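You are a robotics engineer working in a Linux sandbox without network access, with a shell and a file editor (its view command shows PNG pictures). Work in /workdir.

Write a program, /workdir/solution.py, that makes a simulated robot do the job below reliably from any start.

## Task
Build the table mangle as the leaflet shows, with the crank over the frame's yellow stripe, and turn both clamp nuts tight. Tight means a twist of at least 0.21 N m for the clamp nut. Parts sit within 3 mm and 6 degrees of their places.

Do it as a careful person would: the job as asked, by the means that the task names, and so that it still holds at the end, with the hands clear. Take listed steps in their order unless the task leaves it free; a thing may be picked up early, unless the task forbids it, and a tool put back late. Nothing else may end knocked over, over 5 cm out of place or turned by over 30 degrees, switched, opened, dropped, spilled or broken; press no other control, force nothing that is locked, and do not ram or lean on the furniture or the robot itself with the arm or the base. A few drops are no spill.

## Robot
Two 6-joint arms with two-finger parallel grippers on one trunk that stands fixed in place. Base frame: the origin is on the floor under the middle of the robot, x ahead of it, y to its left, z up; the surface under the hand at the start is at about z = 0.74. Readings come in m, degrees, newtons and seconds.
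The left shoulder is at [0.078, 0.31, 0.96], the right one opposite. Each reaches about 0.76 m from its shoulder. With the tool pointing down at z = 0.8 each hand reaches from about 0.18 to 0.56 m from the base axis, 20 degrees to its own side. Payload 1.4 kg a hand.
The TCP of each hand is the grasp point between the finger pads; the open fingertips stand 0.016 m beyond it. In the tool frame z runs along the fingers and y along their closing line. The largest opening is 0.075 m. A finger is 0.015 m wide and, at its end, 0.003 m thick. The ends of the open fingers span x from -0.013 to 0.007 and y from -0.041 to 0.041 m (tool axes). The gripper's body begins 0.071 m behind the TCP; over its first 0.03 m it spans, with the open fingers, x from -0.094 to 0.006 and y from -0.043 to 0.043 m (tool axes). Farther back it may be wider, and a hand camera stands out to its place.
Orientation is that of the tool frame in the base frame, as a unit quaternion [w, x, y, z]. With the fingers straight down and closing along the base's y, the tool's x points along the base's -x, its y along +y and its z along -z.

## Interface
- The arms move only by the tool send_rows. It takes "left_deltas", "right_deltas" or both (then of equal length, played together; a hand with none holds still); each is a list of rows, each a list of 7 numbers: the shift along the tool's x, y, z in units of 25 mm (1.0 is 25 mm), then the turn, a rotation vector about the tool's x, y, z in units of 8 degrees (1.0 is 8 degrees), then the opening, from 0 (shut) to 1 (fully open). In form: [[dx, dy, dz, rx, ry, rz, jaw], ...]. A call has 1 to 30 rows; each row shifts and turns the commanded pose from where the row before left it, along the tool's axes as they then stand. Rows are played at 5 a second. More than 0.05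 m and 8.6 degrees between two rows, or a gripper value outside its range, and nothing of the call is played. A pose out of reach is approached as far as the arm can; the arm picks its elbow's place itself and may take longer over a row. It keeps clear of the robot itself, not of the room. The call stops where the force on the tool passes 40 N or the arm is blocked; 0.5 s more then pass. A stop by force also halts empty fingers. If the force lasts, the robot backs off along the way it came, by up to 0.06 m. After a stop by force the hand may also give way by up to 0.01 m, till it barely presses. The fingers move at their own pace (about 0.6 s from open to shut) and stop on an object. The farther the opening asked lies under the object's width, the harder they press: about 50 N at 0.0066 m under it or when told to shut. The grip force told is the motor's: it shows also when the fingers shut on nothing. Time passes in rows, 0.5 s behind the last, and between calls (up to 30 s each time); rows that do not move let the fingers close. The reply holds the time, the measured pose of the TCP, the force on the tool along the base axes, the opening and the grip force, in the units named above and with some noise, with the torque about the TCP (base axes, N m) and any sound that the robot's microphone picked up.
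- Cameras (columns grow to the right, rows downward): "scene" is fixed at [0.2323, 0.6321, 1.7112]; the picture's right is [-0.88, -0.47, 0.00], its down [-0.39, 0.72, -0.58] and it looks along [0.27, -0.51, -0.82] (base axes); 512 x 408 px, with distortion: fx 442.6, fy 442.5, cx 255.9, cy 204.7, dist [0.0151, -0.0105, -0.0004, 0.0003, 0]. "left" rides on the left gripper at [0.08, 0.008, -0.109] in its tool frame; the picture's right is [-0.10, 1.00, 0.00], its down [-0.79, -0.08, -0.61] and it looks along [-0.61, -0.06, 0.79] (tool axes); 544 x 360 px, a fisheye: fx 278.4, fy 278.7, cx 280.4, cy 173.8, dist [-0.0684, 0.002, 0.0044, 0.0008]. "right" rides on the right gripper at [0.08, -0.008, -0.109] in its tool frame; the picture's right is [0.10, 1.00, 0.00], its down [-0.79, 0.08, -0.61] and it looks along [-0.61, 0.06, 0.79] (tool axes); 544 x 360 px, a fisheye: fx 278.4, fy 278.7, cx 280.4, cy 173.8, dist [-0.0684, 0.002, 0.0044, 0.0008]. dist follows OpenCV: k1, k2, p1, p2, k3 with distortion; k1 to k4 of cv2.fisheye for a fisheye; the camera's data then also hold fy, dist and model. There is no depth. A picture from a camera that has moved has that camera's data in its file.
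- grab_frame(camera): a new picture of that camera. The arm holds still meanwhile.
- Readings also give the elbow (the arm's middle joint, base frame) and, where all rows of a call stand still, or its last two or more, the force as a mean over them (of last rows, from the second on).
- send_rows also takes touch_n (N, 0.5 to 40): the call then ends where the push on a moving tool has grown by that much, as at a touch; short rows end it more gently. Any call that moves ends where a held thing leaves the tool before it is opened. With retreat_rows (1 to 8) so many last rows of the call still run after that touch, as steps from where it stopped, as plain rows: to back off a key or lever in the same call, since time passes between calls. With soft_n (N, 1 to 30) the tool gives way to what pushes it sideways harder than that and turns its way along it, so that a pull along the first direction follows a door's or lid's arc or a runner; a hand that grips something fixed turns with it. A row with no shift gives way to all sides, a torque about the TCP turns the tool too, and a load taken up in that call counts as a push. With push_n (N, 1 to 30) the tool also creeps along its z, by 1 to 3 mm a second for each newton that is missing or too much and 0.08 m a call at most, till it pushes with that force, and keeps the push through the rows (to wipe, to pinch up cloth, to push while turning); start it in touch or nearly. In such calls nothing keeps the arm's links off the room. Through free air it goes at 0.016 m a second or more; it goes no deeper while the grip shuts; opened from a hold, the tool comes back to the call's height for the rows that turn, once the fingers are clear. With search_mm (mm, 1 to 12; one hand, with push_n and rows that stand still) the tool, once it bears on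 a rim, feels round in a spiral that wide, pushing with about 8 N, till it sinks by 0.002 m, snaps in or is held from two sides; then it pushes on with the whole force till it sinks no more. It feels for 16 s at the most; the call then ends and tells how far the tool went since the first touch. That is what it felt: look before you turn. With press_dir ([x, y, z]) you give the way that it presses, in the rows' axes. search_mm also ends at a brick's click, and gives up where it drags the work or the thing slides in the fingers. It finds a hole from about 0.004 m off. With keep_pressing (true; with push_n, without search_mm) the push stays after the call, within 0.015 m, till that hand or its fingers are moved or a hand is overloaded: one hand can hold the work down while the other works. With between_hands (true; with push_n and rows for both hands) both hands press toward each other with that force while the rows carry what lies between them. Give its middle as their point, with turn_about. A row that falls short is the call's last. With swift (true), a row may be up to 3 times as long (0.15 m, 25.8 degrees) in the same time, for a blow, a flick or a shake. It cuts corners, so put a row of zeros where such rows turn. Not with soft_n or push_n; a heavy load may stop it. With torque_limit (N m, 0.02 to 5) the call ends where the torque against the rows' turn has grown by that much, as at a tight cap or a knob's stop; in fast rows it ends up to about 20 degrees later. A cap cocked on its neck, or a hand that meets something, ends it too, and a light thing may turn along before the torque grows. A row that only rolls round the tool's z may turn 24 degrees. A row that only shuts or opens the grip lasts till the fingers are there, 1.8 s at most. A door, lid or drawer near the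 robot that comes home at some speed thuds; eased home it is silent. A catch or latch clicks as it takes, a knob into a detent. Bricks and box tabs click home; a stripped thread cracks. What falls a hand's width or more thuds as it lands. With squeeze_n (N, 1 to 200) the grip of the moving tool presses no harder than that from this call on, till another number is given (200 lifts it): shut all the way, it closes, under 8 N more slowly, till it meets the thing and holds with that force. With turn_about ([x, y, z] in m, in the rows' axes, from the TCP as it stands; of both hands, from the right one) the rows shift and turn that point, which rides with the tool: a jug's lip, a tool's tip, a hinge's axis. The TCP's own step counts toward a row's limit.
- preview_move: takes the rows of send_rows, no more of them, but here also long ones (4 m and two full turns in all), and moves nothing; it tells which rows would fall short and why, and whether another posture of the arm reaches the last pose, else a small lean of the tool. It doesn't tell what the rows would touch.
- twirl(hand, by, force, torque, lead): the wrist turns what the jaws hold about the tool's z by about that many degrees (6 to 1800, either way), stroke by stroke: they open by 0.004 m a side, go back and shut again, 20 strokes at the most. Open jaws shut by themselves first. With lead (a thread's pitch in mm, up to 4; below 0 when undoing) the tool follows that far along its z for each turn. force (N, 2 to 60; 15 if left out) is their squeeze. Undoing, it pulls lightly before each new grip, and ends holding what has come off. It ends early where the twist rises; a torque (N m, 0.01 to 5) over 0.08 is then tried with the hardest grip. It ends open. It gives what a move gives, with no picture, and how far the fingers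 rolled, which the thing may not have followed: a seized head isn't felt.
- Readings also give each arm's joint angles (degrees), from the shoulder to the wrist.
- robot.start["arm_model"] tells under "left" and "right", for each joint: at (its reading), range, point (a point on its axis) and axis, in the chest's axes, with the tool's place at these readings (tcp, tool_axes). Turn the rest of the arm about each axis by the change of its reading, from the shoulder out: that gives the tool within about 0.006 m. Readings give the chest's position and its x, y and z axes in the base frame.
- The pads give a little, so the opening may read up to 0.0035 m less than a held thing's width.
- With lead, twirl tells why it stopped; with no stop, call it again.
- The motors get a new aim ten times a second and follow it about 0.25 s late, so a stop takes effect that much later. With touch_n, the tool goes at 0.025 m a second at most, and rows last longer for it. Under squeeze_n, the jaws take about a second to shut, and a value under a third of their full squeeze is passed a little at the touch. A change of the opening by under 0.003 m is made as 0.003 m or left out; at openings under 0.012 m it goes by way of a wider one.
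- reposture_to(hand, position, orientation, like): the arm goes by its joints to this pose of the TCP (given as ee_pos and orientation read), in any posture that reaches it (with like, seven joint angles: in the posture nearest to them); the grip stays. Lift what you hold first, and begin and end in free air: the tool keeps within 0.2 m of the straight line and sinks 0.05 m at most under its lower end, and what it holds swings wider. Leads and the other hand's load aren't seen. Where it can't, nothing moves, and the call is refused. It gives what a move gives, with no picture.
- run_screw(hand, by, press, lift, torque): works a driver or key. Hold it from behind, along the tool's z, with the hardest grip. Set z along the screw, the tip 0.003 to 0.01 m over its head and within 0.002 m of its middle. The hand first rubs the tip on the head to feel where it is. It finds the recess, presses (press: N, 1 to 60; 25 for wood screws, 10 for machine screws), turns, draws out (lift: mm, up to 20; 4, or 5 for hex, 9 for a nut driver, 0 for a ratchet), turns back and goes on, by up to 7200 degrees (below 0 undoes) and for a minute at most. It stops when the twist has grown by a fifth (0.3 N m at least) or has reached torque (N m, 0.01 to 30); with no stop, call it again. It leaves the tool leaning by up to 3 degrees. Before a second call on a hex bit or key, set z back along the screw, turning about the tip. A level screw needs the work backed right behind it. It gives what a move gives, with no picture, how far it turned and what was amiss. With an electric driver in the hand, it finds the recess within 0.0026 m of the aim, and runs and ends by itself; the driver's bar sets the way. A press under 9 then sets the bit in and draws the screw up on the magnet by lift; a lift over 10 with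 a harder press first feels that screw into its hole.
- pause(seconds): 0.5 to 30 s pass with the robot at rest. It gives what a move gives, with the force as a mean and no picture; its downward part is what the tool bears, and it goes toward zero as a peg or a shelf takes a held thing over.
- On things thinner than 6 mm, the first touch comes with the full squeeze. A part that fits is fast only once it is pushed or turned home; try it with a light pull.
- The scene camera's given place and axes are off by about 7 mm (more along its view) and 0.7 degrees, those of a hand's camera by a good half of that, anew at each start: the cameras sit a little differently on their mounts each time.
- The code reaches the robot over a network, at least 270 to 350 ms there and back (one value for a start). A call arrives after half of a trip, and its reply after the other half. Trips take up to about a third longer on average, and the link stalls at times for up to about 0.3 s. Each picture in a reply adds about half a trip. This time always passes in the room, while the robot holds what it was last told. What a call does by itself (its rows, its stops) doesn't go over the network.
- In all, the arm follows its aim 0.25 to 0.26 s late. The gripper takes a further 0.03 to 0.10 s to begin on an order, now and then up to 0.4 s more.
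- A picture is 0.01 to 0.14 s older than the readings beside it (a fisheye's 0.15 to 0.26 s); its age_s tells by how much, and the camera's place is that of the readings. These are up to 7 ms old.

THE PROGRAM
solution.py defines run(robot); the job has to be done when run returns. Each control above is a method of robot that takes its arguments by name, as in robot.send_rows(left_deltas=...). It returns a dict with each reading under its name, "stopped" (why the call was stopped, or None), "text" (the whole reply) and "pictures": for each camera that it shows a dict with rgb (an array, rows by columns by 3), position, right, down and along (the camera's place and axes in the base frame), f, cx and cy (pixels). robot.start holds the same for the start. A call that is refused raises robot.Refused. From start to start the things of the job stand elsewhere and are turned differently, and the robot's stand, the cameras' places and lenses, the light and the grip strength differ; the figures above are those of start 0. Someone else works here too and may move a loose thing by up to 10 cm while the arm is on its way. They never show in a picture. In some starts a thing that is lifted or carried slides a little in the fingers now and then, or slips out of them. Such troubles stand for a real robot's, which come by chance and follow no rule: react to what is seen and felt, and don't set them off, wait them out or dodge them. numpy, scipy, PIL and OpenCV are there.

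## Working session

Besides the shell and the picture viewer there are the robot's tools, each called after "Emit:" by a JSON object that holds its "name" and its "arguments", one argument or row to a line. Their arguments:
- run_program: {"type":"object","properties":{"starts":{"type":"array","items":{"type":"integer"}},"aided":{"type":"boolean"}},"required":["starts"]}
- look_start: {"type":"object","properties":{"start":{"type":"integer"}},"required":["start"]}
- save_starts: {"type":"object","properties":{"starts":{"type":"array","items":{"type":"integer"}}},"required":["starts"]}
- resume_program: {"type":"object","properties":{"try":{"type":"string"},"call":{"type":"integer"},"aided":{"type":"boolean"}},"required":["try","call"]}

Start 0 reads:
time: 0.0
left_ee_pos: [0.2759, 0.4447, 1.0171]
left_orientation: [0.001, -0.001, 1.0, 0.006]
left_ft_force: [0.2, 0.0, 0.2]
left_wrist_torque: [0.0, -0.02, 0.01]
left_finger_gap: 0.075
left_grip_force: 0.2
left_joint angles: [-28.8, 5.6, 0.0, 90.3, 83.7, 90.6, -28.7]
left_elbow: [0.1001, 0.322, 1.2231]
right_ee_pos: [0.3574, -0.2275, 0.9841]
right_orientation: [0.001, 0.0, 1.0, 0.003]
right_ft_force: [0.3, 0.1, 0.4]
right_wrist_torque: [-0.02, 0.03, 0.03]
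right_finger_gap: 0.075
right_grip_force: 0.1
right_joint angles: [11.8, 16.8, 0.0, 84.3, 78.7, 89.6, 11.8]
right_elbow: [0.154, -0.2799, 1.2133]
chest position: [0.0001, -0.0, 0.9598]
chest axes: [[1.0, 0.0, 0.0], [0.0, 1.0, 0.0], [0.0, 0.0, 1.0]]
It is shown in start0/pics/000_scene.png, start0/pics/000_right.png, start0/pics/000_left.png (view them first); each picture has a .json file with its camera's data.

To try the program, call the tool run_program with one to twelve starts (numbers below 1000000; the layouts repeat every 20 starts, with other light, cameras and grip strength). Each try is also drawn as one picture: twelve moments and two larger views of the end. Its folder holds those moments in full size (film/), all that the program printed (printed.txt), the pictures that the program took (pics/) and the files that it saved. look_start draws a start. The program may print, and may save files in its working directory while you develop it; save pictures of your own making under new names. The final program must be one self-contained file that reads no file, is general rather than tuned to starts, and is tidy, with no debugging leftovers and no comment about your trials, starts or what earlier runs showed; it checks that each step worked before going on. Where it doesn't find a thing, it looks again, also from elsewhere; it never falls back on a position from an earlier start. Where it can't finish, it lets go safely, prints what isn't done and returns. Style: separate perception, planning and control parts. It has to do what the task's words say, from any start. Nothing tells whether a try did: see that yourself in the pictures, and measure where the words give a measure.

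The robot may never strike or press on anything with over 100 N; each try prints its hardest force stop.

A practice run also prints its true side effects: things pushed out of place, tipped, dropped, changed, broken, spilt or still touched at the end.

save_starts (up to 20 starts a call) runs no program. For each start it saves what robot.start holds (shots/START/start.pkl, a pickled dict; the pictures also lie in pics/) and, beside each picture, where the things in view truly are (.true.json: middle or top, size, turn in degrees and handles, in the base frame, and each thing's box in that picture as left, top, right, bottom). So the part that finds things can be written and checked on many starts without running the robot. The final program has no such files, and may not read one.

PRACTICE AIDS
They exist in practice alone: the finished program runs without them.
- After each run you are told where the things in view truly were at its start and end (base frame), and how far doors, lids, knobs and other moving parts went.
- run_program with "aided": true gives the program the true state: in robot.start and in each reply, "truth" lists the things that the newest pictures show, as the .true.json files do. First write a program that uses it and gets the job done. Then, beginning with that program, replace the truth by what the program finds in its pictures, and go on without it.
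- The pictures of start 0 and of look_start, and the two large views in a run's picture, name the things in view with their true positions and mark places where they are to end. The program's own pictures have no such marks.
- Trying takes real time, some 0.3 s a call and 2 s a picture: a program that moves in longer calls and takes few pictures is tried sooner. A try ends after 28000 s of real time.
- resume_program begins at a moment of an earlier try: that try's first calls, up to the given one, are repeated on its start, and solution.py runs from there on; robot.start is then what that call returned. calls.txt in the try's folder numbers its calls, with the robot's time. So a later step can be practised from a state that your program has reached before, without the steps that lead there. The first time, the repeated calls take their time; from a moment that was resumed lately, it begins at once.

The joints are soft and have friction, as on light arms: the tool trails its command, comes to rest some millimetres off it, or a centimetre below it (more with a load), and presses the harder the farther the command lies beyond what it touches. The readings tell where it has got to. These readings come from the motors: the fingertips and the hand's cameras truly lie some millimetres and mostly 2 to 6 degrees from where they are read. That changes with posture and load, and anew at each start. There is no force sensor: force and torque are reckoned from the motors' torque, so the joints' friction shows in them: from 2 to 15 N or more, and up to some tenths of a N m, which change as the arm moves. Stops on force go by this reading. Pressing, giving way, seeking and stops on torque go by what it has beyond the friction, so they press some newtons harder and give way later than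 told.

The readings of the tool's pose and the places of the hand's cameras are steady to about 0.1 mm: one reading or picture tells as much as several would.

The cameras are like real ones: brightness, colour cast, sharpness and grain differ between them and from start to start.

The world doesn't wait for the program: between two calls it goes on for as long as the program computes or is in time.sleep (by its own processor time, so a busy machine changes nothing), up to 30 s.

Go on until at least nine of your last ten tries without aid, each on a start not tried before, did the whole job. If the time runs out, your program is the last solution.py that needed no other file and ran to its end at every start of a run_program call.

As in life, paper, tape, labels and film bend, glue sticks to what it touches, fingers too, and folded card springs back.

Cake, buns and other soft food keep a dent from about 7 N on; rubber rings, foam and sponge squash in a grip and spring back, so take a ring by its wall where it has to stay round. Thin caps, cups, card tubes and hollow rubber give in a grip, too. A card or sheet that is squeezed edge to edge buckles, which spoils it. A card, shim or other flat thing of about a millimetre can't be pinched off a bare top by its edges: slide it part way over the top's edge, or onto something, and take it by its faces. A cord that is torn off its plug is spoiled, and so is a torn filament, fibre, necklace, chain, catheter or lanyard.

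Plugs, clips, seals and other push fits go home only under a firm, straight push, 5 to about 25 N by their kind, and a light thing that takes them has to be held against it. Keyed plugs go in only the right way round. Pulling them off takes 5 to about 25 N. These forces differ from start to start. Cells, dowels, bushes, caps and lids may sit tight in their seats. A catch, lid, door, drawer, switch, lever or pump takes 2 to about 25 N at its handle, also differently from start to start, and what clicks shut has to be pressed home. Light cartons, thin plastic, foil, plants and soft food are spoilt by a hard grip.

```bash
cd /workdir; ls -laR . | head -50; nproc; free -g; python3 -c "import cv2, scipy, numpy; print(cv2.__version__, scipy.__version__, numpy.__version__)"; pip list 2>/dev/null
```

```text
.:
total 16
drwxr-xr-x  4 agent agent 4096 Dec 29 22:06 .
drwxr-xr-x 22 root  root  4096 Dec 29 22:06 ..
drwxr-xr-x  2 agent agent 4096 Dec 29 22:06 pics
drwxr-xr-x  3 agent agent 4096 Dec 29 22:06 start0

./pics:
total 8
drwxr-xr-x 2 agent agent 4096 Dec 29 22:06 .
drwxr-xr-x 4 agent agent 4096 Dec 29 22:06 ..

./start0:
total 12
drwxr-xr-x 3 agent agent 4096 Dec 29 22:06 .
drwxr-xr-x 4 agent agent 4096 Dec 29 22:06 ..
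drwxr-xr-x 2 agent agent 4096 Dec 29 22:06 pics

./start0/pics:
total 860
drwxr-xr-x 2 agent agent   4096 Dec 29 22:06 .
drwxr-xr-x 3 agent agent   4096 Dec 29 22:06 ..
-rw-r--r-- 1 agent agent    272 Jan  1  1970 000_left.json
-rw-r--r-- 1 agent agent 258728 Jan  1  1970 000_left.png
-rw-r--r-- 1 agent agent    272 Jan  1  1970 000_right.json
-rw-r--r-- 1 agent agent 273796 Jan  1  1970 000_right.png
-rw-r--r-- 1 agent agent    277 Jan  1  1970 000_scene.json
-rw-r--r-- 1 agent agent 320037 Jan  1  1970 000_scene.png
2
               total        used        free      shared  buff/cache   available
Mem:               3           0           3           0           0           3
Swap:              0           0           0
4.12.0 1.16.1 2.3.5
```

View /workdir/start0/pics/000_scene.png

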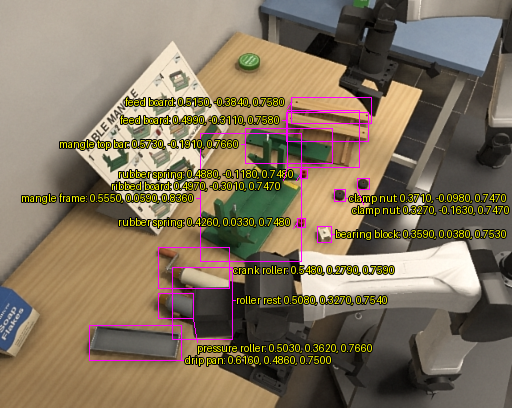

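View /workdir/start0/pics/000_right.png

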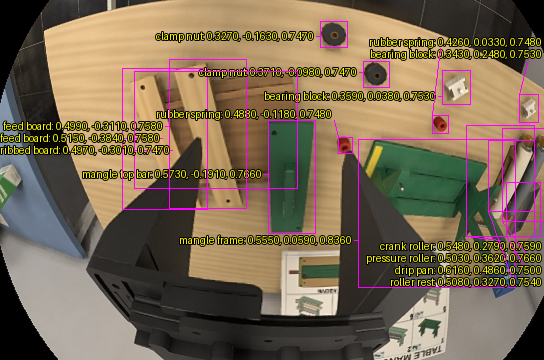

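View /workdir/start0/pics/000_left.png

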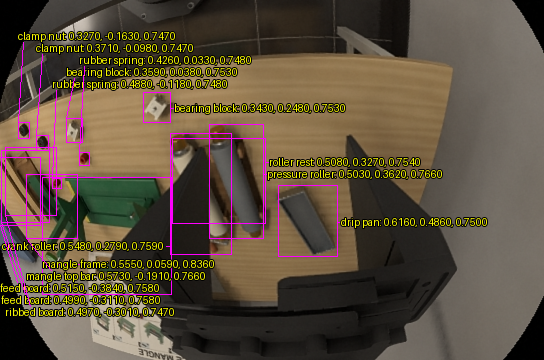

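Emit:
{"name": "save_starts", "arguments": {
  "starts": [0,1,2,3,4,5,6,7,8,9,10,11,12,13,14,15,16,17,18,19]
}}

```text
shots/0: start.pkl, pics/000_scene.true.json, pics/000_right.true.json, pics/000_left.true.json
shots/1: start.pkl, pics/000_scene.true.json, pics/000_right.true.json, pics/000_left.true.json
shots/2: start.pkl, pics/000_scene.true.json, pics/000_right.true.json, pics/000_left.true.json
shots/3: start.pkl, pics/000_scene.true.json, pics/000_right.true.json, pics/000_left.true.json
shots/4: start.pkl, pics/000_scene.true.json, pics/000_right.true.json, pics/000_left.true.json
shots/5: start.pkl, pics/000_scene.true.json, pics/000_right.true.json, pics/000_left.true.json
shots/6: start.pkl, pics/000_scene.true.json, pics/000_right.true.json, pics/000_left.true.json
shots/7: start.pkl, pics/000_scene.true.json, pics/000_right.true.json, pics/000_left.true.json
shots/8: start.pkl, pics/000_scene.true.json, pics/000_right.true.json, pics/000_left.true.json
shots/9: start.pkl, pics/000_scene.true.json, pics/000_right.true.json, pics/000_left.true.json
shots/10: start.pkl, pics/000_scene.true.json, pics/000_right.true.json, pics/000_left.true.json
shots/11: start.pkl, pics/000_scene.true.json, pics/000_right.true.json, pics/000_left.true.json
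shots/12: start.pkl, pics/000_scene.true.json, pics/000_right.true.json, pics/000_left.true.json
shots/13: start.pkl, pics/000_scene.true.json, pics/000_right.true.json, pics/000_left.true.json
shots/14: start.pkl, pics/000_scene.true.json, pics/000_right.true.json, pics/000_left.true.json
shots/15: start.pkl, pics/000_scene.true.json, pics/000_right.true.json, pics/000_left.true.json
shots/16: start.pkl, pics/000_scene.true.json, pics/000_right.true.json, pics/000_left.true.json
shots/17: start.pkl, pics/000_scene.true.json, pics/000_right.true.json, pics/000_left.true.json
shots/18: start.pkl, pics/000_scene.true.json, pics/000_right.true.json, pics/000_left.true.json
shots/19: start.pkl, pics/000_scene.true.json, pics/000_right.true.json, pics/000_left.true.json
```

```bash
cd /workdir; cat start0/pics/*.json; python3 -m pip list 2>/dev/null; python3 --version; which gcc g++ cc; python3 -c "import matplotlib"
```

```text
{"position": [0.1959, 0.4517, 1.1262], "right": [0.0954, 0.9954, 0.0116], "down": [0.785, -0.0825, 0.614], "along": [0.6122, -0.0495, -0.7892], "f": 278.4, "cx": 280.4, "cy": 173.8, "fy": 278.7, "dist": [-0.0684, 0.002, 0.0044, 0.0008], "model": "fisheye", "age_s": 0.177}{"position": [0.2777, -0.2358, 1.093], "right": [-0.098, 0.9951, 0.0053], "down": [0.7846, 0.0739, 0.6156], "along": [0.6122, 0.0645, -0.7881], "f": 278.4, "cx": 280.4, "cy": 173.8, "fy": 278.7, "dist": [-0.0684, 0.002, 0.0044, 0.0008], "model": "fisheye", "age_s": 0.212}{"position": [0.2323, 0.6321, 1.7112], "right": [-0.8815, -0.4723, 0.0], "down": [-0.3858, 0.7201, -0.5767], "along": [0.2723, -0.5083, -0.817], "f": 442.6, "cx": 255.9, "cy": 204.7, "fy": 442.5, "dist": [0.0151, -0.0105, -0.0004, 0.0003, 0], "model": "radial", "age_s": 0.049}Python 3.13.15which: no gcc in (/usr/local/sbin:/usr/local/bin:/usr/sbin:/usr/bin:/sbin:/bin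)
which: no g++ in (/usr/local/sbin:/usr/local/bin:/usr/sbin:/usr/bin:/sbin:/bin)
which: no cc in (/usr/local/sbin:/usr/local/bin:/usr/sbin:/usr/bin:/sbin:/bin)
Traceback (most recent call last):
  File "<string>", line 1, in <module>
    import matplotlib
ModuleNotFoundError: No module named 'matplotlib'
```

```bash
cd /workdir; ls -R shots/0; python3 -c "
import pickle, json
d=pickle.load(open('shots/0/start.pkl','rb'))
for k,v in d.items():
    if k=='pictures':
        for c,p in v.items(): print(c,{a:(b if a!='rgb' else b.shape) for a,b in p.items()})
    else: print(k,':',v)
for t in json.load(open('shots/0/pics/000_scene.true.json')): print(t)
"; cat shots/0/pics/000_right.true.json | head -c 5000
```

```text
shots/0:
pics
start.pkl

shots/0/pics:
000_left.json
000_left.png
000_left.true.json
000_right.json
000_right.png
000_right.true.json
000_scene.json
000_scene.png
000_scene.true.json
stopped : None
text : time: 0.0
left_ee_pos: [0.2759, 0.4447, 1.0171]
left_orientation: [0.001, -0.001, 1.0, 0.006]
left_ft_force: [0.2, 0.0, 0.2]
left_wrist_torque: [0.0, -0.02, 0.01]
left_finger_gap: 0.075
left_grip_force: 0.2
left_joint angles: [-28.8, 5.6, 0.0, 90.3, 83.7, 90.6, -28.7]
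left_elbow: [0.1001, 0.322, 1.2231]
right_ee_pos: [0.3574, -0.2275, 0.9841]
right_orientation: [0.001, 0.0, 1.0, 0.003]
right_ft_force: [0.3, 0.1, 0.4]
right_wrist_torque: [-0.02, 0.03, 0.03]
right_finger_gap: 0.075
right_grip_force: 0.1
right_joint angles: [11.8, 16.8, 0.0, 84.3, 78.7, 89.6, 11.8]
right_elbow: [0.154, -0.2799, 1.2133]
chest position: [0.0001, -0.0, 0.9598]
chest axes: [[1.0, 0.0, 0.0], [0.0, 1.0, 0.0], [0.0, 0.0, 1.0]]
time : 0.0
left_ee_pos : [0.2759, 0.4447, 1.0171]
left_orientation : [0.001, -0.001, 1.0, 0.006]
left_ft_force : [0.2, 0.0, 0.2]
left_wrist_torque : [0.0, -0.02, 0.01]
left_finger_gap : 0.075
left_grip_force : 0.2
left_joint angles : [-28.8, 5.6, 0.0, 90.3, 83.7, 90.6, -28.7]
left_elbow : [0.1001, 0.322, 1.2231]
right_ee_pos : [0.3574, -0.2275, 0.9841]
right_orientation : [0.001, 0.0, 1.0, 0.003]
right_ft_force : [0.3, 0.1, 0.4]
right_wrist_torque : [-0.02, 0.03, 0.03]
right_finger_gap : 0.075
right_grip_force : 0.1
right_joint angles : [11.8, 16.8, 0.0, 84.3, 78.7, 89.6, 11.8]
right_elbow : [0.154, -0.2799, 1.2133]
chest position : [0.0001, -0.0, 0.9598]
chest axes : [[1.0, 0.0, 0.0], [0.0, 1.0, 0.0], [0.0, 0.0, 1.0]]
scene {'position': array([0.2323, 0.6321, 1.7112]), 'right': array([-0.8815, -0.4723,  0.    ]), 'down': array([-0.3858,  0.7201, -0.5767]), 'along': array([ 0.2723, -0.5083, -0.817 ]), 'f': 442.6, 'cx': 255.9, 'cy': 204.7, 'fy': 442.5, 'dist': array([ 0.0151, -0.0105, -0.0004,  0.0003,  0.    ]), 'model': 'radial', 'age_s': 0.049, 'rgb': (408, 512, 3)}
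right {'position': array([ 0.2777, -0.2358,  1.093 ]), 'right': array([-0.098 ,  0.9951,  0.0053]), 'down': array([0.7846, 0.0739, 0.6156]), 'along': array([ 0.6122,  0.0645, -0.7881]), 'f': 278.4, 'cx': 280.4, 'cy': 173.8, 'fy': 278.7, 'dist': array([-0.0684,  0.002 ,  0.0044,  0.0008]), 'model': 'fisheye', 'age_s': 0.212, 'rgb': (360, 544, 3)}
left {'position': array([0.1959, 0.4517, 1.1262]), 'right': array([0.0954, 0.9954, 0.0116]), 'down': array([ 0.785 , -0.0825,  0.614 ]), 'along': array([ 0.6122, -0.0495, -0.7892]), 'f': 278.4, 'cx': 280.4, 'cy': 173.8, 'fy': 278.7, 'dist': array([-0.0684,  0.002 ,  0.0044,  0.0008]), 'model': 'fisheye', 'age_s': 0.177, 'rgb': (360, 544, 3)}
arm_model : {'left': {'at': [-28.78, 5.6, 0.0, 90.26, 83.66, 90.58, -28.66], 'range': [[-148.0, 173.0], [-88.0, 118.0], [0.0, 0.0], [2.0, 175.0], [-88.0, 88.0], [2.0, 178.0], [-118.0, 118.0]], 'point': [[0.06, 0.3, -0.0409], [0.0775, 0.3096, 0.0], [0.0775, 0.3096, 0.0], [0.1001, 0.322, 0.2627], [0.3191, 0.4423, 0.2974], [0.3542, 0.4617, 0.2238], [0.3197, 0.4431, 0.1881]], 'axis': [[0.0, 0.0, -1.0], [-0.4815, 0.8764, 0.0], [0.0, 0.0, 0.0], [-0.4815, 0.8764, 0.0], [-0.4815, 0.8764, 0.0], [0.8764, 0.4815, 0.0084], [-0.0024, -0.013, 0.9999]], 'slides': [False, False, False, False, False, False, False], 'tcp': [0.276, 0.4447, 0.057], 'tool_axes': [[-1.0, -0.0022, -0.0025], [-0.0023, 0.9999, 0.013], [0.0024, 0.013, -0.9999]]}, 'right': {'at': [11.81, 16.76, 0.0, 84.31, 78.72, 89.63, 11.77], 'range': [[-148.0, 173.0], [-88.0, 118.0], [0.0, 0.0], [2.0, 175.0], [-88.0, 88.0], [2.0, 178.0], [-118.0, 118.0]], 'point': [[0.06, -0.3, -0.0409], [0.0796, -0.2959, 0.0], [0.0796, -0.2959, 0.0], [0.1541, -0.2803, 0.2528], [0.4007, -0.2287, 0.2646], [0.4396, -0.2206, 0.1908], [0.4011, -0.2284, 0.1553]], 'axis':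 [[0.0, 0.0, 1.0], [-0.2047, 0.9788, 0.0], [0.0, 0.0, 0.0], [-0.2047, 0.9788, 0.0], [-0.2047, 0.9788, 0.0], [-0.9788, -0.2047, -0.0036], [0.0022, 0.0071, -1.0]], 'slides': [False, False, False, False, False, False, False], 'tcp': [0.3573, -0.2275, 0.0242], 'tool_axes': [[-1.0, -0.0008, -0.0022], [-0.0008, 1.0, 0.0071], [0.0022, 0.0071, -1.0]]}}
time_s
things
{"time_s": 0.0, "things": [{"name": "mangle frame", "centre": [0.555, 0.059, 0.836], "size": [0.27, 0.156, 0.192], "yaw": -93.0, "tilt": 0, "foot_top_z": [0.74, 0.932], "box": [358, 139, 515, 287]}, {"name": "crank roller", "centre": [0.548, 0.279, 0.759], "size": [0.305, 0.04, 0.079], "yaw": 8.0, "tilt": 70, "foot_top_z": [0.727, 0.792], "box": [466, 125, 534, 236]}, {"name": "pressure roller", "centre": [0.503, 0.362, 0.766], "size": [0.24, 0.04, 0.04], "yaw": 8.0, "tilt": 0, "foot_top_z": [0.746, 0.786], "box": [502, 128, 548, 221]}, {"name": "drip pan", "centre": [0.616, 0.486, 0.75], "size": [0.189, 0.053, 0.02], "yaw": 22.0, "tilt": 0, "foot_top_z": [0.74, 0.76], "box": [506, 182, 540, 236]}, {"name": "mangle top bar", "centre": [0.573, -0.191, 0.766], "size": [0.25, 0.06, 0.028], "yaw": 5.0, "tilt": 5, "foot_top_z": [0.74, 0.792], "box": [268, 120, 315, 233]}, {"name": "bearing block", "centre": [0.343, 0.248, 0.753], "size": [0.026, 0.034, 0.027], "yaw": 43.0, "tilt": 0, "foot_top_z": [0.74, 0.767], "box": [519, 94, 538, 122]}, {"name": "feed board", "centre": [0.515, -0.384, 0.758], "size": [0.244, 0.044, 0.009], "yaw": 12.0, "tilt": 0, "foot_top_z": [0.754, 0.763], "box": [122, 68, 207, 209]}, {"name": "rubber spring", "centre": [0.488, -0.118, 0.748], "size": [0.019, 0.018, 0.017], "yaw": -55.0, "tilt": 0, "foot_top_z": [0.74, 0.757], "box": [338, 137, 352, 153]}, {"name": "bearing block", "centre": [0.359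, 0.038, 0.753], "size": [0.026, 0.034, 0.027], "yaw": -136.0, "tilt": 0, "foot_top_z": [0.74, 0.767], "box": [442, 70, 470, 104]}, {"name": "feed board", "centre": [0.499, -0.311, 0.758], "size": [0.244, 0.044, 0.009], "yaw": 12.0, "tilt": 0, "foot_top_z": [0.754, 0.763], "box": [169, 59, 246, 208]}, {"name": "rubber spring", "centre": [0.426, 0.033, 0.748], "size": [0.019, 0.018, 0.017], "yaw": 116.0, "tilt": 0, "foot_top_z": [0.74, 0.757], "box": [432, 115, 448, 133]}, {"name": "clamp nut", "centre": [0.371, -0.098, 0.747], "size": [0.03, 0.029, 0.015], "yaw": -85.0, "tilt": 0, "foot_top_z": [0.74, 0.755], "box": [363, 61, 389, 87]}, {"name": "clamp nut", "centre": [0.327, -0.163, 0.747], "size": [0.03, 0.029, 0.015], "yaw": -124.0, "tilt": 0, "foot_top_z": [0.74, 0.755], "box": [320, 21, 347, 47]}, {"name": "ribbed board", "centre": [0.497, -0.301, 0.747], "size": [0.23, 0.18, 0.014], "yaw": -78.0, "tilt": 0, "foot_top_z": [0.74, 0.754], "box": [134, 71, 297, 188]}, {"name": "roller rest", "centre": [0.508, 0.327, 0.754], "size": [0.126, 0.164, 0.028], "yaw": -82.0, "tilt": 0, "foot_top_z": [0.74, 0.768], "box": [488, 140, 534, 211]}]}
```

```bash
cd /workdir; mkdir -p v; cat > up.py <<'E'
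import sys
from PIL import Image
# usage: up.py in out scale [l t r b]
im=Image.open(sys.argv[1]).convert('RGB'); s=float(sys.argv[3])
if len(sys.argv)>4: im=im.crop(tuple(int(a) for a in sys.argv[4:8]))
im.resize((int(im.width*s),int(im.height*s)),Image.BICUBIC).save(sys.argv[2])
E
python3 up.py shots/0/pics/000_scene.png v/a.png 3; python3 up.py shots/0/pics/000_right.png v/b.png 3;  python3 up.py shots/0/pics/000_left.png v/c.png 3
python3 -c "
import json
for s in range(20):
    d={}
    for c in ['scene','left','right']:
        for t in json.load(open(f'shots/{s}/pics/000_{c}.true.json'))['things']:
            d[(t['name'],tuple(t['centre']))]=t
    print('start',s)
    for k in sorted(d):
        t=d[k]; print('  ',t['name'],t['centre'],t['size'],t['yaw'],t['tilt'],t['foot_top_z'],{a:b for a,b in t.items() if a not in('name','centre','size','yaw','tilt','foot_top_z','box')})
    if s>3: break
"
```

```text
start 0
   bearing block [0.343, 0.248, 0.753] [0.026, 0.034, 0.027] 43.0 0 [0.74, 0.767] {}
   bearing block [0.359, 0.038, 0.753] [0.026, 0.034, 0.027] -136.0 0 [0.74, 0.767] {}
   clamp nut [0.327, -0.163, 0.747] [0.03, 0.029, 0.015] -124.0 0 [0.74, 0.755] {}
   clamp nut [0.371, -0.098, 0.747] [0.03, 0.029, 0.015] -85.0 0 [0.74, 0.755] {}
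   crank roller [0.548, 0.279, 0.759] [0.305, 0.04, 0.079] 8.0 70 [0.727, 0.792] {}
   drip pan [0.616, 0.486, 0.75] [0.189, 0.053, 0.02] 22.0 0 [0.74, 0.76] {}
   feed board [0.499, -0.311, 0.758] [0.244, 0.044, 0.009] 12.0 0 [0.754, 0.763] {}
   feed board [0.515, -0.384, 0.758] [0.244, 0.044, 0.009] 12.0 0 [0.754, 0.763] {}
   mangle frame [0.555, 0.059, 0.836] [0.27, 0.156, 0.192] -93.0 0 [0.74, 0.932] {}
   mangle top bar [0.573, -0.191, 0.766] [0.25, 0.06, 0.028] 5.0 5 [0.74, 0.792] {}
   pressure roller [0.503, 0.362, 0.766] [0.24, 0.04, 0.04] 8.0 0 [0.746, 0.786] {}
   ribbed board [0.497, -0.301, 0.747] [0.23, 0.18, 0.014] -78.0 0 [0.74, 0.754] {}
   roller rest [0.508, 0.327, 0.754] [0.126, 0.164, 0.028] -82.0 0 [0.74, 0.768] {}
   rubber spring [0.426, 0.033, 0.748] [0.019, 0.018, 0.017] 116.0 0 [0.74, 0.757] {}
   rubber spring [0.488, -0.118, 0.748] [0.019, 0.018, 0.017] -55.0 0 [0.74, 0.757] {}
start 1
   bearing block [0.42, -0.079, 0.753] [0.026, 0.034, 0.027] 124.0 0 [0.74, 0.767] {}
   bearing block [0.484, 0.035, 0.753] [0.026, 0.034, 0.027] 69.0 0 [0.74, 0.767] {}
   clamp nut [0.432, 0.148, 0.747] [0.03, 0.029, 0.015] -84.0 0 [0.74, 0.755] {}
   clamp nut [0.441, 0.094, 0.747] [0.03, 0.029, 0.015] -164.0 0 [0.74, 0.755] {}
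   crank roller [0.568, 0.268, 0.759] [0.305, 0.04, 0.079] 3.0 70 [0.727, 0.792] {}
   drip pan [0.643, 0.475, 0.75] [0.189, 0.053, 0.02] 170.0 0 [0.74, 0.76] {}
   feed board [0.517, -0.303, 0.758] [0.244, 0.044, 0.009] 24.0 0 [0.754, 0.763] {}
   feed board [0.547, -0.372, 0.758] [0.244, 0.044, 0.009] 24.0 0 [0.754, 0.763] {}
   mangle frame [0.637, 0.041, 0.836] [0.27, 0.156, 0.192] -75.0 0 [0.74, 0.932] {}
   mangle top bar [0.483, -0.225, 0.768] [0.25, 0.06, 0.028] 24.0 0 [0.754, 0.782] {}
   pressure roller [0.531, 0.355, 0.766] [0.24, 0.04, 0.04] 3.0 0 [0.746, 0.786] {}
   ribbed board [0.513, -0.294, 0.747] [0.23, 0.18, 0.014] -66.0 0 [0.74, 0.754] {}
   roller rest [0.533, 0.32, 0.754] [0.126, 0.164, 0.028] -87.0 0 [0.74, 0.768] {}
   rubber spring [0.384, -0.011, 0.748] [0.019, 0.018, 0.017] -128.0 0 [0.74, 0.757] {}
   rubber spring [0.491, 0.114, 0.748] [0.019, 0.018, 0.017] 0.0 0 [0.74, 0.757] {}
start 2
   bearing block [0.38, -0.03, 0.753] [0.026, 0.034, 0.027] 138.0 0 [0.74, 0.767] {}
   bearing block [0.438, 0.088, 0.753] [0.026, 0.034, 0.027] -153.0 0 [0.74, 0.767] {}
   clamp nut [0.417, -0.329, 0.747] [0.03, 0.029, 0.015] -67.0 0 [0.74, 0.755] {}
   clamp nut [0.463, -0.061, 0.747] [0.03, 0.029, 0.015] 127.0 0 [0.74, 0.755] {}
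   crank roller [0.609, 0.181, 0.759] [0.305, 0.04, 0.079] 0.0 70 [0.727, 0.792] {}
   drip pan [0.552, 0.423, 0.75] [0.189, 0.053, 0.02] 7.0 0 [0.74, 0.76] {}
   feed board [0.555, -0.477, 0.758] [0.244, 0.044, 0.009] -14.0 0 [0.754, 0.763] {}
   feed board [0.572, -0.404, 0.758] [0.244, 0.044, 0.009] -14.0 0 [0.754, 0.763] {}
   mangle frame [0.602, -0.082, 0.836] [0.27, 0.156, 0.192] -95.0 0 [0.74, 0.932] {}
   mangle top bar [0.534, -0.305, 0.768] [0.25, 0.06, 0.028] -11.0 0 [0.754, 0.782] {}
   pressure roller [0.577, 0.27, 0.766] [0.24, 0.04, 0.04] 0.0 0 [0.746, 0.786] {}
   ribbed board [0.575, -0.394, 0.747] [0.23, 0.18, 0.014] -104.0 0 [0.74, 0.754] {}
   roller rest [0.577, 0.235, 0.754] [0.126, 0.164, 0.028] -90.0 0 [0.74, 0.768] {}
   rubber spring [0.387, 0.068, 0.748] [0.019, 0.018, 0.017] 57.0 0 [0.74, 0.757] {}
   rubber spring [0.393, -0.19, 0.748] [0.019, 0.018, 0.017] 69.0 0 [0.74, 0.757] {}
start 3
   bearing block [0.381, 0.0, 0.753] [0.026, 0.034, 0.027] -79.0 0 [0.74, 0.767] {}
   bearing block [0.398, 0.164, 0.753] [0.026, 0.034, 0.027] 170.0 0 [0.74, 0.767] {}
   clamp nut [0.454, 0.172, 0.747] [0.03, 0.029, 0.015] 29.0 0 [0.74, 0.755] {}
   clamp nut [0.455, -0.102, 0.747] [0.03, 0.029, 0.015] -3.0 0 [0.74, 0.755] {}
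   crank roller [0.557, 0.258, 0.759] [0.305, 0.04, 0.079] 2.0 70 [0.727, 0.792] {}
   drip pan [0.621, 0.432, 0.75] [0.189, 0.053, 0.02] -176.0 0 [0.74, 0.76] {}
   feed board [0.501, -0.324, 0.758] [0.244, 0.044, 0.009] 13.0 0 [0.754, 0.763] {}
   feed board [0.519, -0.397, 0.758] [0.244, 0.044, 0.009] 13.0 0 [0.754, 0.763] {}
   mangle frame [0.59, 0.053, 0.836] [0.27, 0.156, 0.192] -95.0 0 [0.74, 0.932] {}
   mangle top bar [0.561, -0.22, 0.767] [0.25, 0.06, 0.028] 19.0 6 [0.74, 0.795] {}
   pressure roller [0.661, 0.553, 0.76] [0.24, 0.04, 0.04] 158.0 0 [0.74, 0.78] {}
   ribbed board [0.499, -0.314, 0.747] [0.23, 0.18, 0.014] -77.0 0 [0.74, 0.754] {}
   roller rest [0.523, 0.311, 0.754] [0.126, 0.164, 0.028] -88.0 0 [0.74, 0.768] {}
   rubber spring [0.449, -0.021, 0.748] [0.019, 0.018, 0.017] -18.0 0 [0.74, 0.757] {}
   rubber spring [0.672, -0.119, 0.748] [0.019, 0.018, 0.017] 46.0 0 [0.74, 0.757] {}
start 4
   bearing block [0.328, -0.135, 0.753] [0.026, 0.034, 0.027] -105.0 0 [0.74, 0.767] {}
   bearing block [0.401, -0.082, 0.753] [0.026, 0.034, 0.027] 16.0 0 [0.74, 0.767] {}
   clamp nut [0.288, -0.039, 0.747] [0.03, 0.029, 0.015] 44.0 0 [0.74, 0.755] {}
   clamp nut [0.311, -0.395, 0.747] [0.03, 0.029, 0.015] -135.0 0 [0.74, 0.755] {}
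   crank roller [0.513, 0.185, 0.759] [0.305, 0.04, 0.079] -7.0 70 [0.727, 0.792] {}
   drip pan [0.384, 0.363, 0.75] [0.189, 0.053, 0.02] -4.0 0 [0.74, 0.76] {}
   feed board [0.514, -0.416, 0.758] [0.244, 0.044, 0.009] 8.0 0 [0.754, 0.763] {}
   feed board [0.525, -0.49, 0.758] [0.244, 0.044, 0.009] 8.0 0 [0.754, 0.763] {}
   mangle frame [0.529, -0.039, 0.836] [0.27, 0.156, 0.192] -91.0 0 [0.74, 0.932] {}
   mangle top bar [0.497, -0.277, 0.765] [0.25, 0.06, 0.028] -166.0 15 [0.74, 0.789] {}
   pressure roller [0.412, 0.462, 0.76] [0.24, 0.04, 0.04] -16.0 0 [0.74, 0.78] {}
   ribbed board [0.513, -0.406, 0.747] [0.23, 0.18, 0.014] -82.0 0 [0.74, 0.754] {}
   roller rest [0.487, 0.242, 0.754] [0.126, 0.164, 0.028] -97.0 0 [0.74, 0.768] {}
   rubber spring [0.285, -0.197, 0.748] [0.019, 0.018, 0.017] 72.0 0 [0.74, 0.757] {}
   rubber spring [0.33, -0.32, 0.748] [0.019, 0.018, 0.017] -130.0 0 [0.74, 0.757] {}
```

View /workdir/v/a.png

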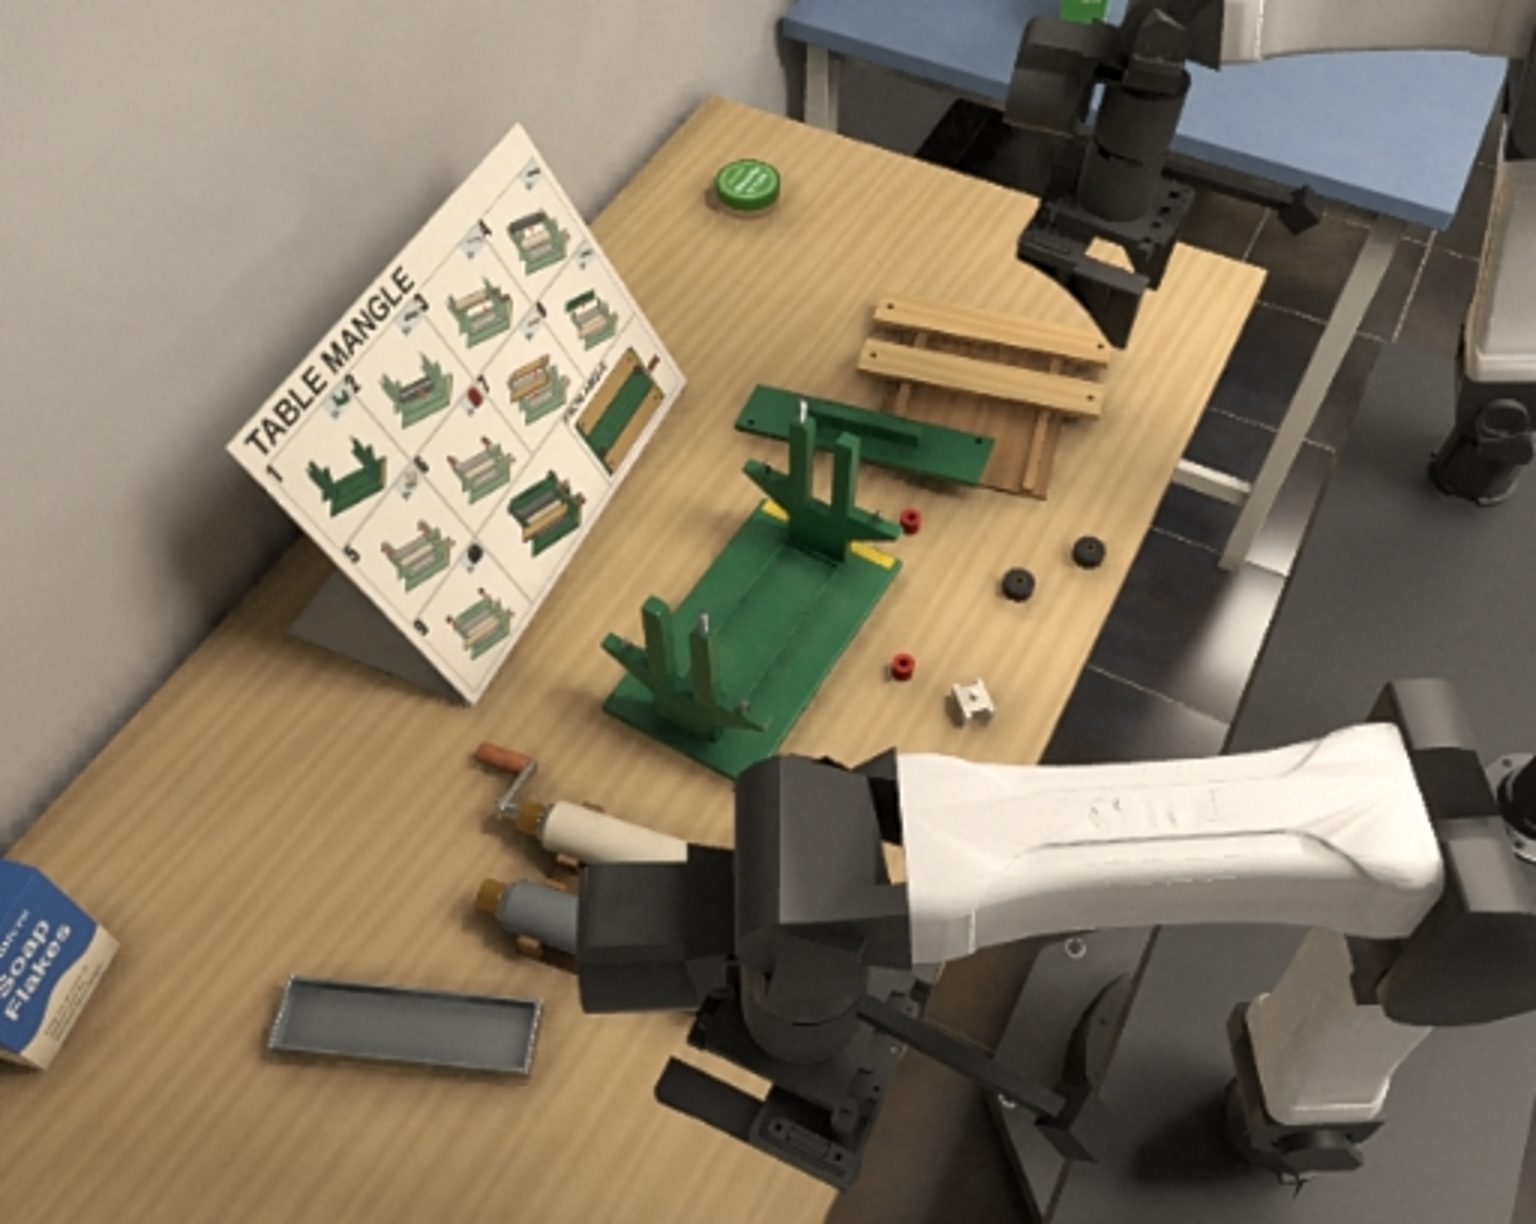

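View /workdir/v/b.png

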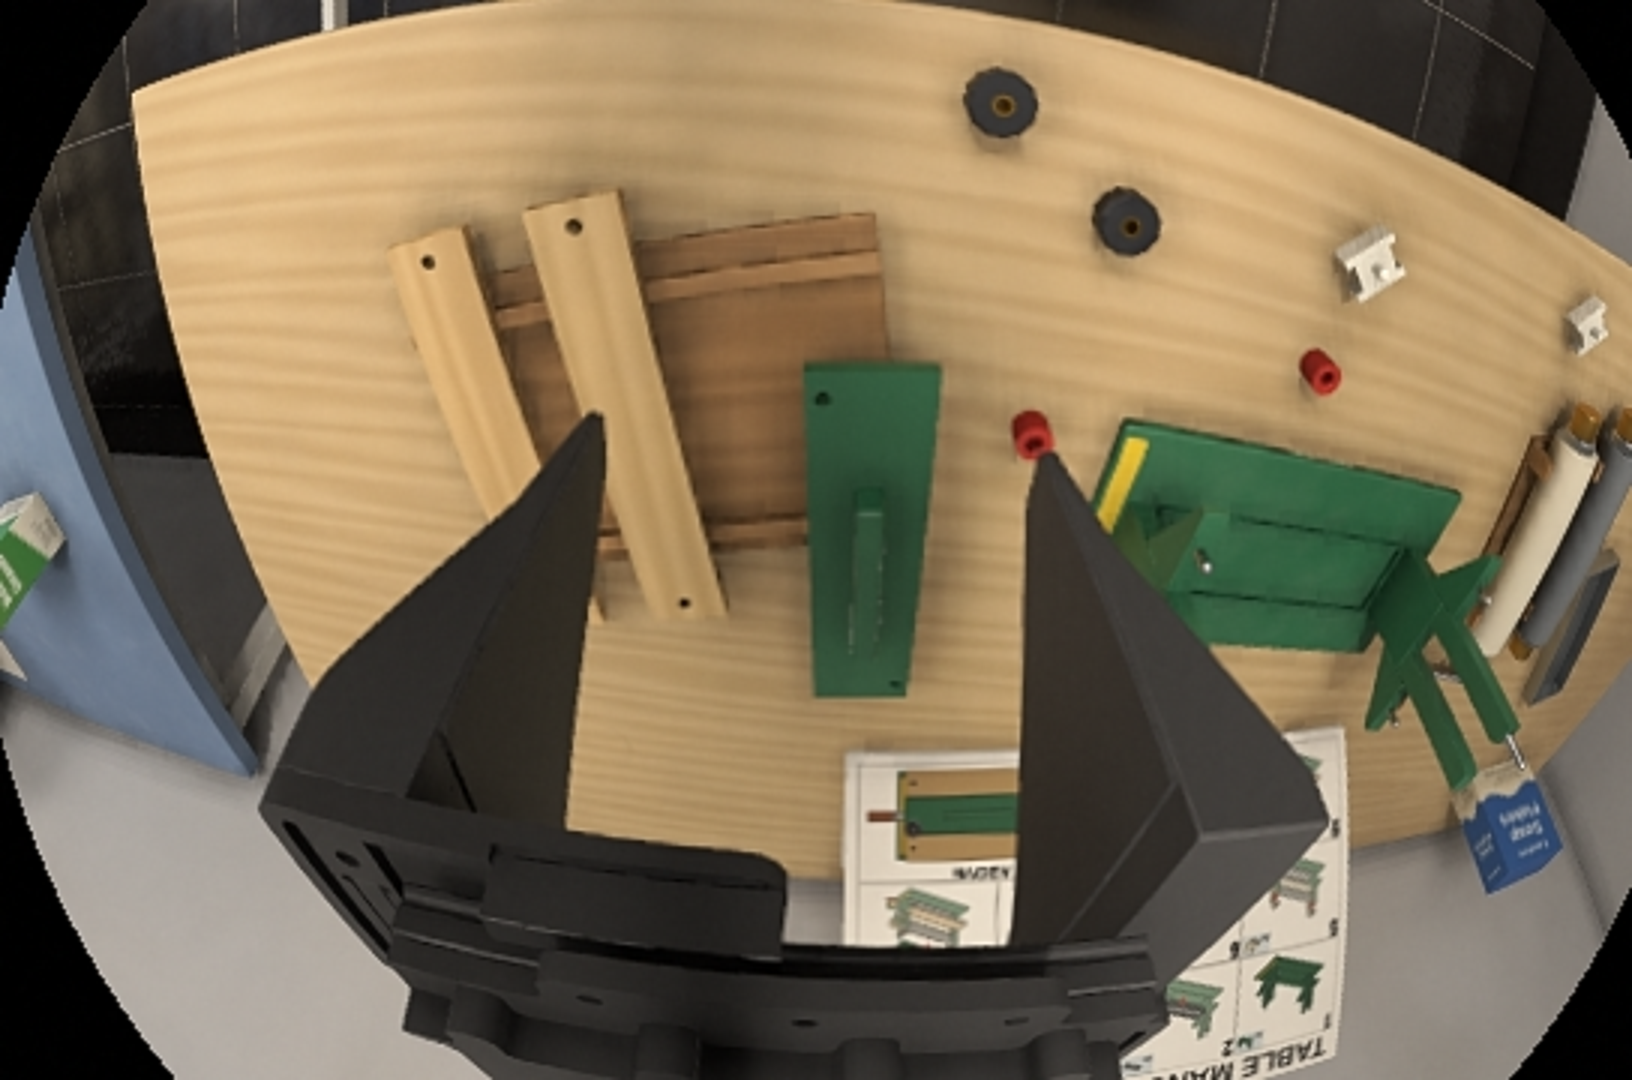

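View /workdir/v/c.png

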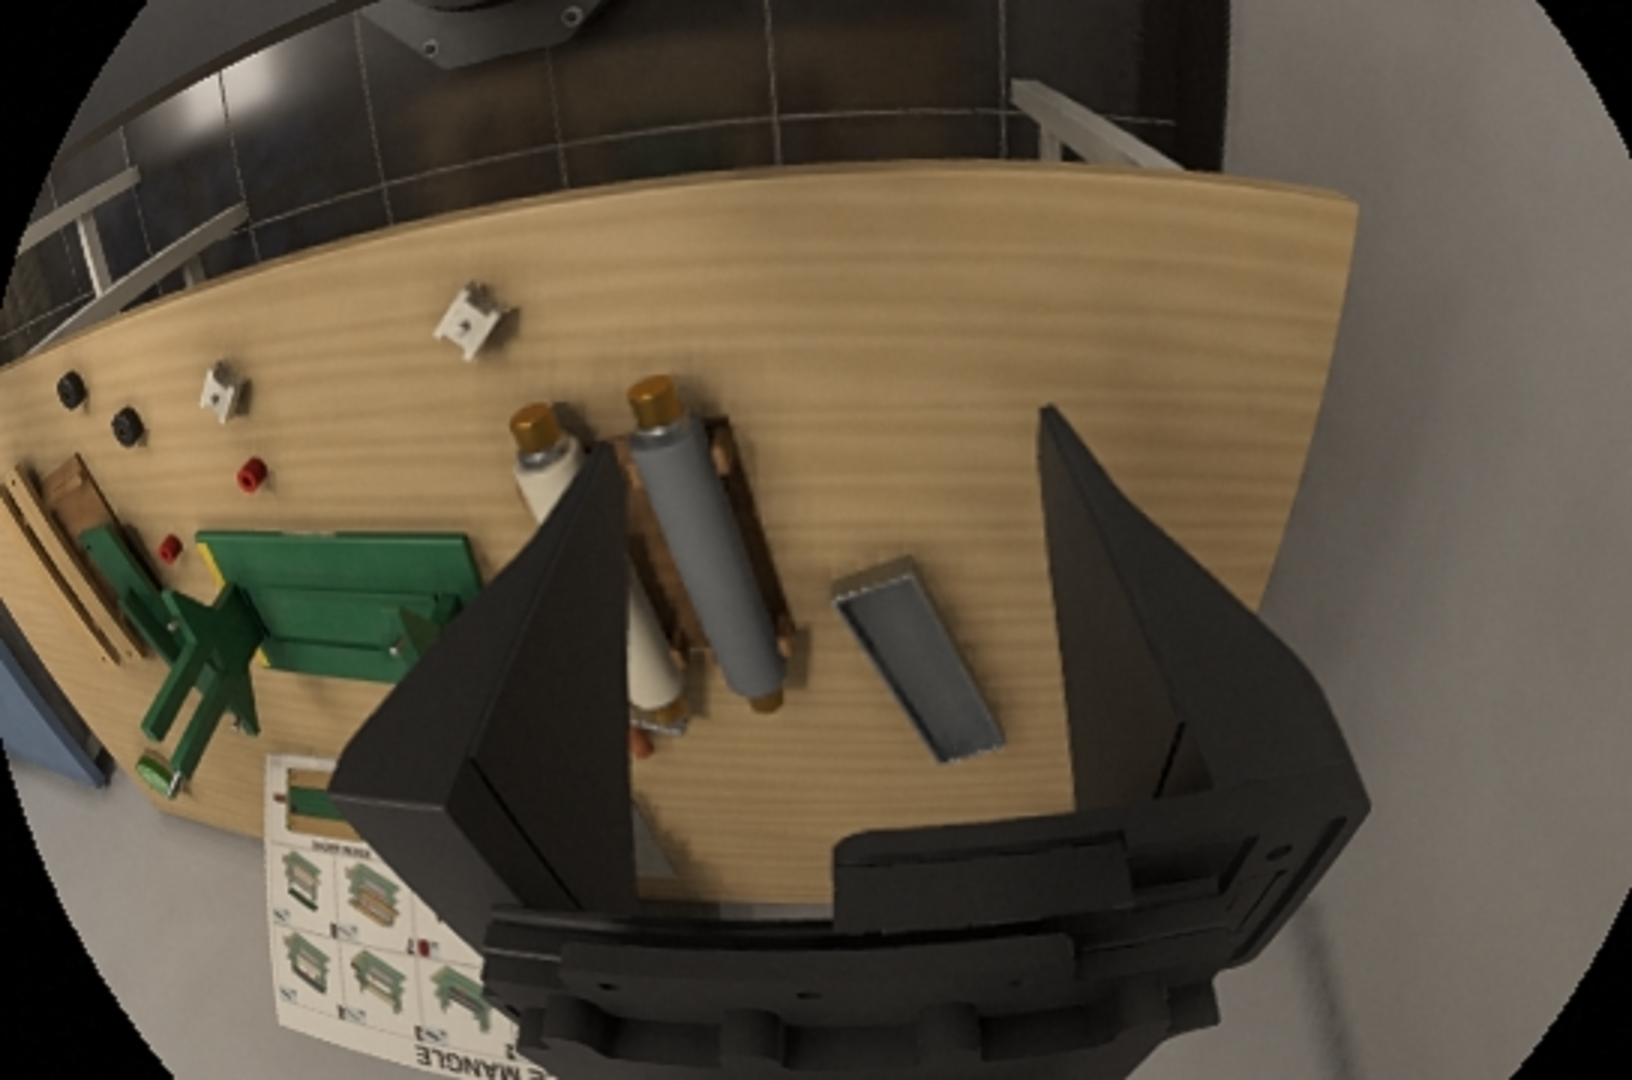

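```bash
cd /workdir; cat > mont.py <<'E'
import sys
from PIL import Image, ImageDraw
# usage: mont.py out cols scale files...
out=sys.argv[1]; cols=int(sys.argv[2]); s=float(sys.argv[3]); fs=sys.argv[4:]
ims=[Image.open(f).convert('RGB') for f in fs]
ims=[i.resize((int(i.width*s),int(i.height*s)),Image.BICUBIC) for i in ims]
w=max(i.width for i in ims); h=max(i.height for i in ims)
M=Image.new('RGB',(w*cols,h*((len(ims)+cols-1)//cols)))
for k,(i,f) in enumerate(zip(ims,fs)):
    M.paste(i,((k%cols)*w,(k//cols)*h)); ImageDraw.Draw(M).text(((k%cols)*w+3,(k//cols)*h+3),f[-32:],fill=(255,255,0))
M.save(out)
E
python3 mont.py v/a.png 4 1 $(for i in 1 2 3 4 5 6 7 8 9 10 11 12; do echo shots/$i/pics/000_scene.png; done); python3 mont.py v/b.png 4 1 $(for i in 13 14 15 16 17 18 19; do echo shots/$i/pics/000_scene.png; done)
```

```text
(no output)
```

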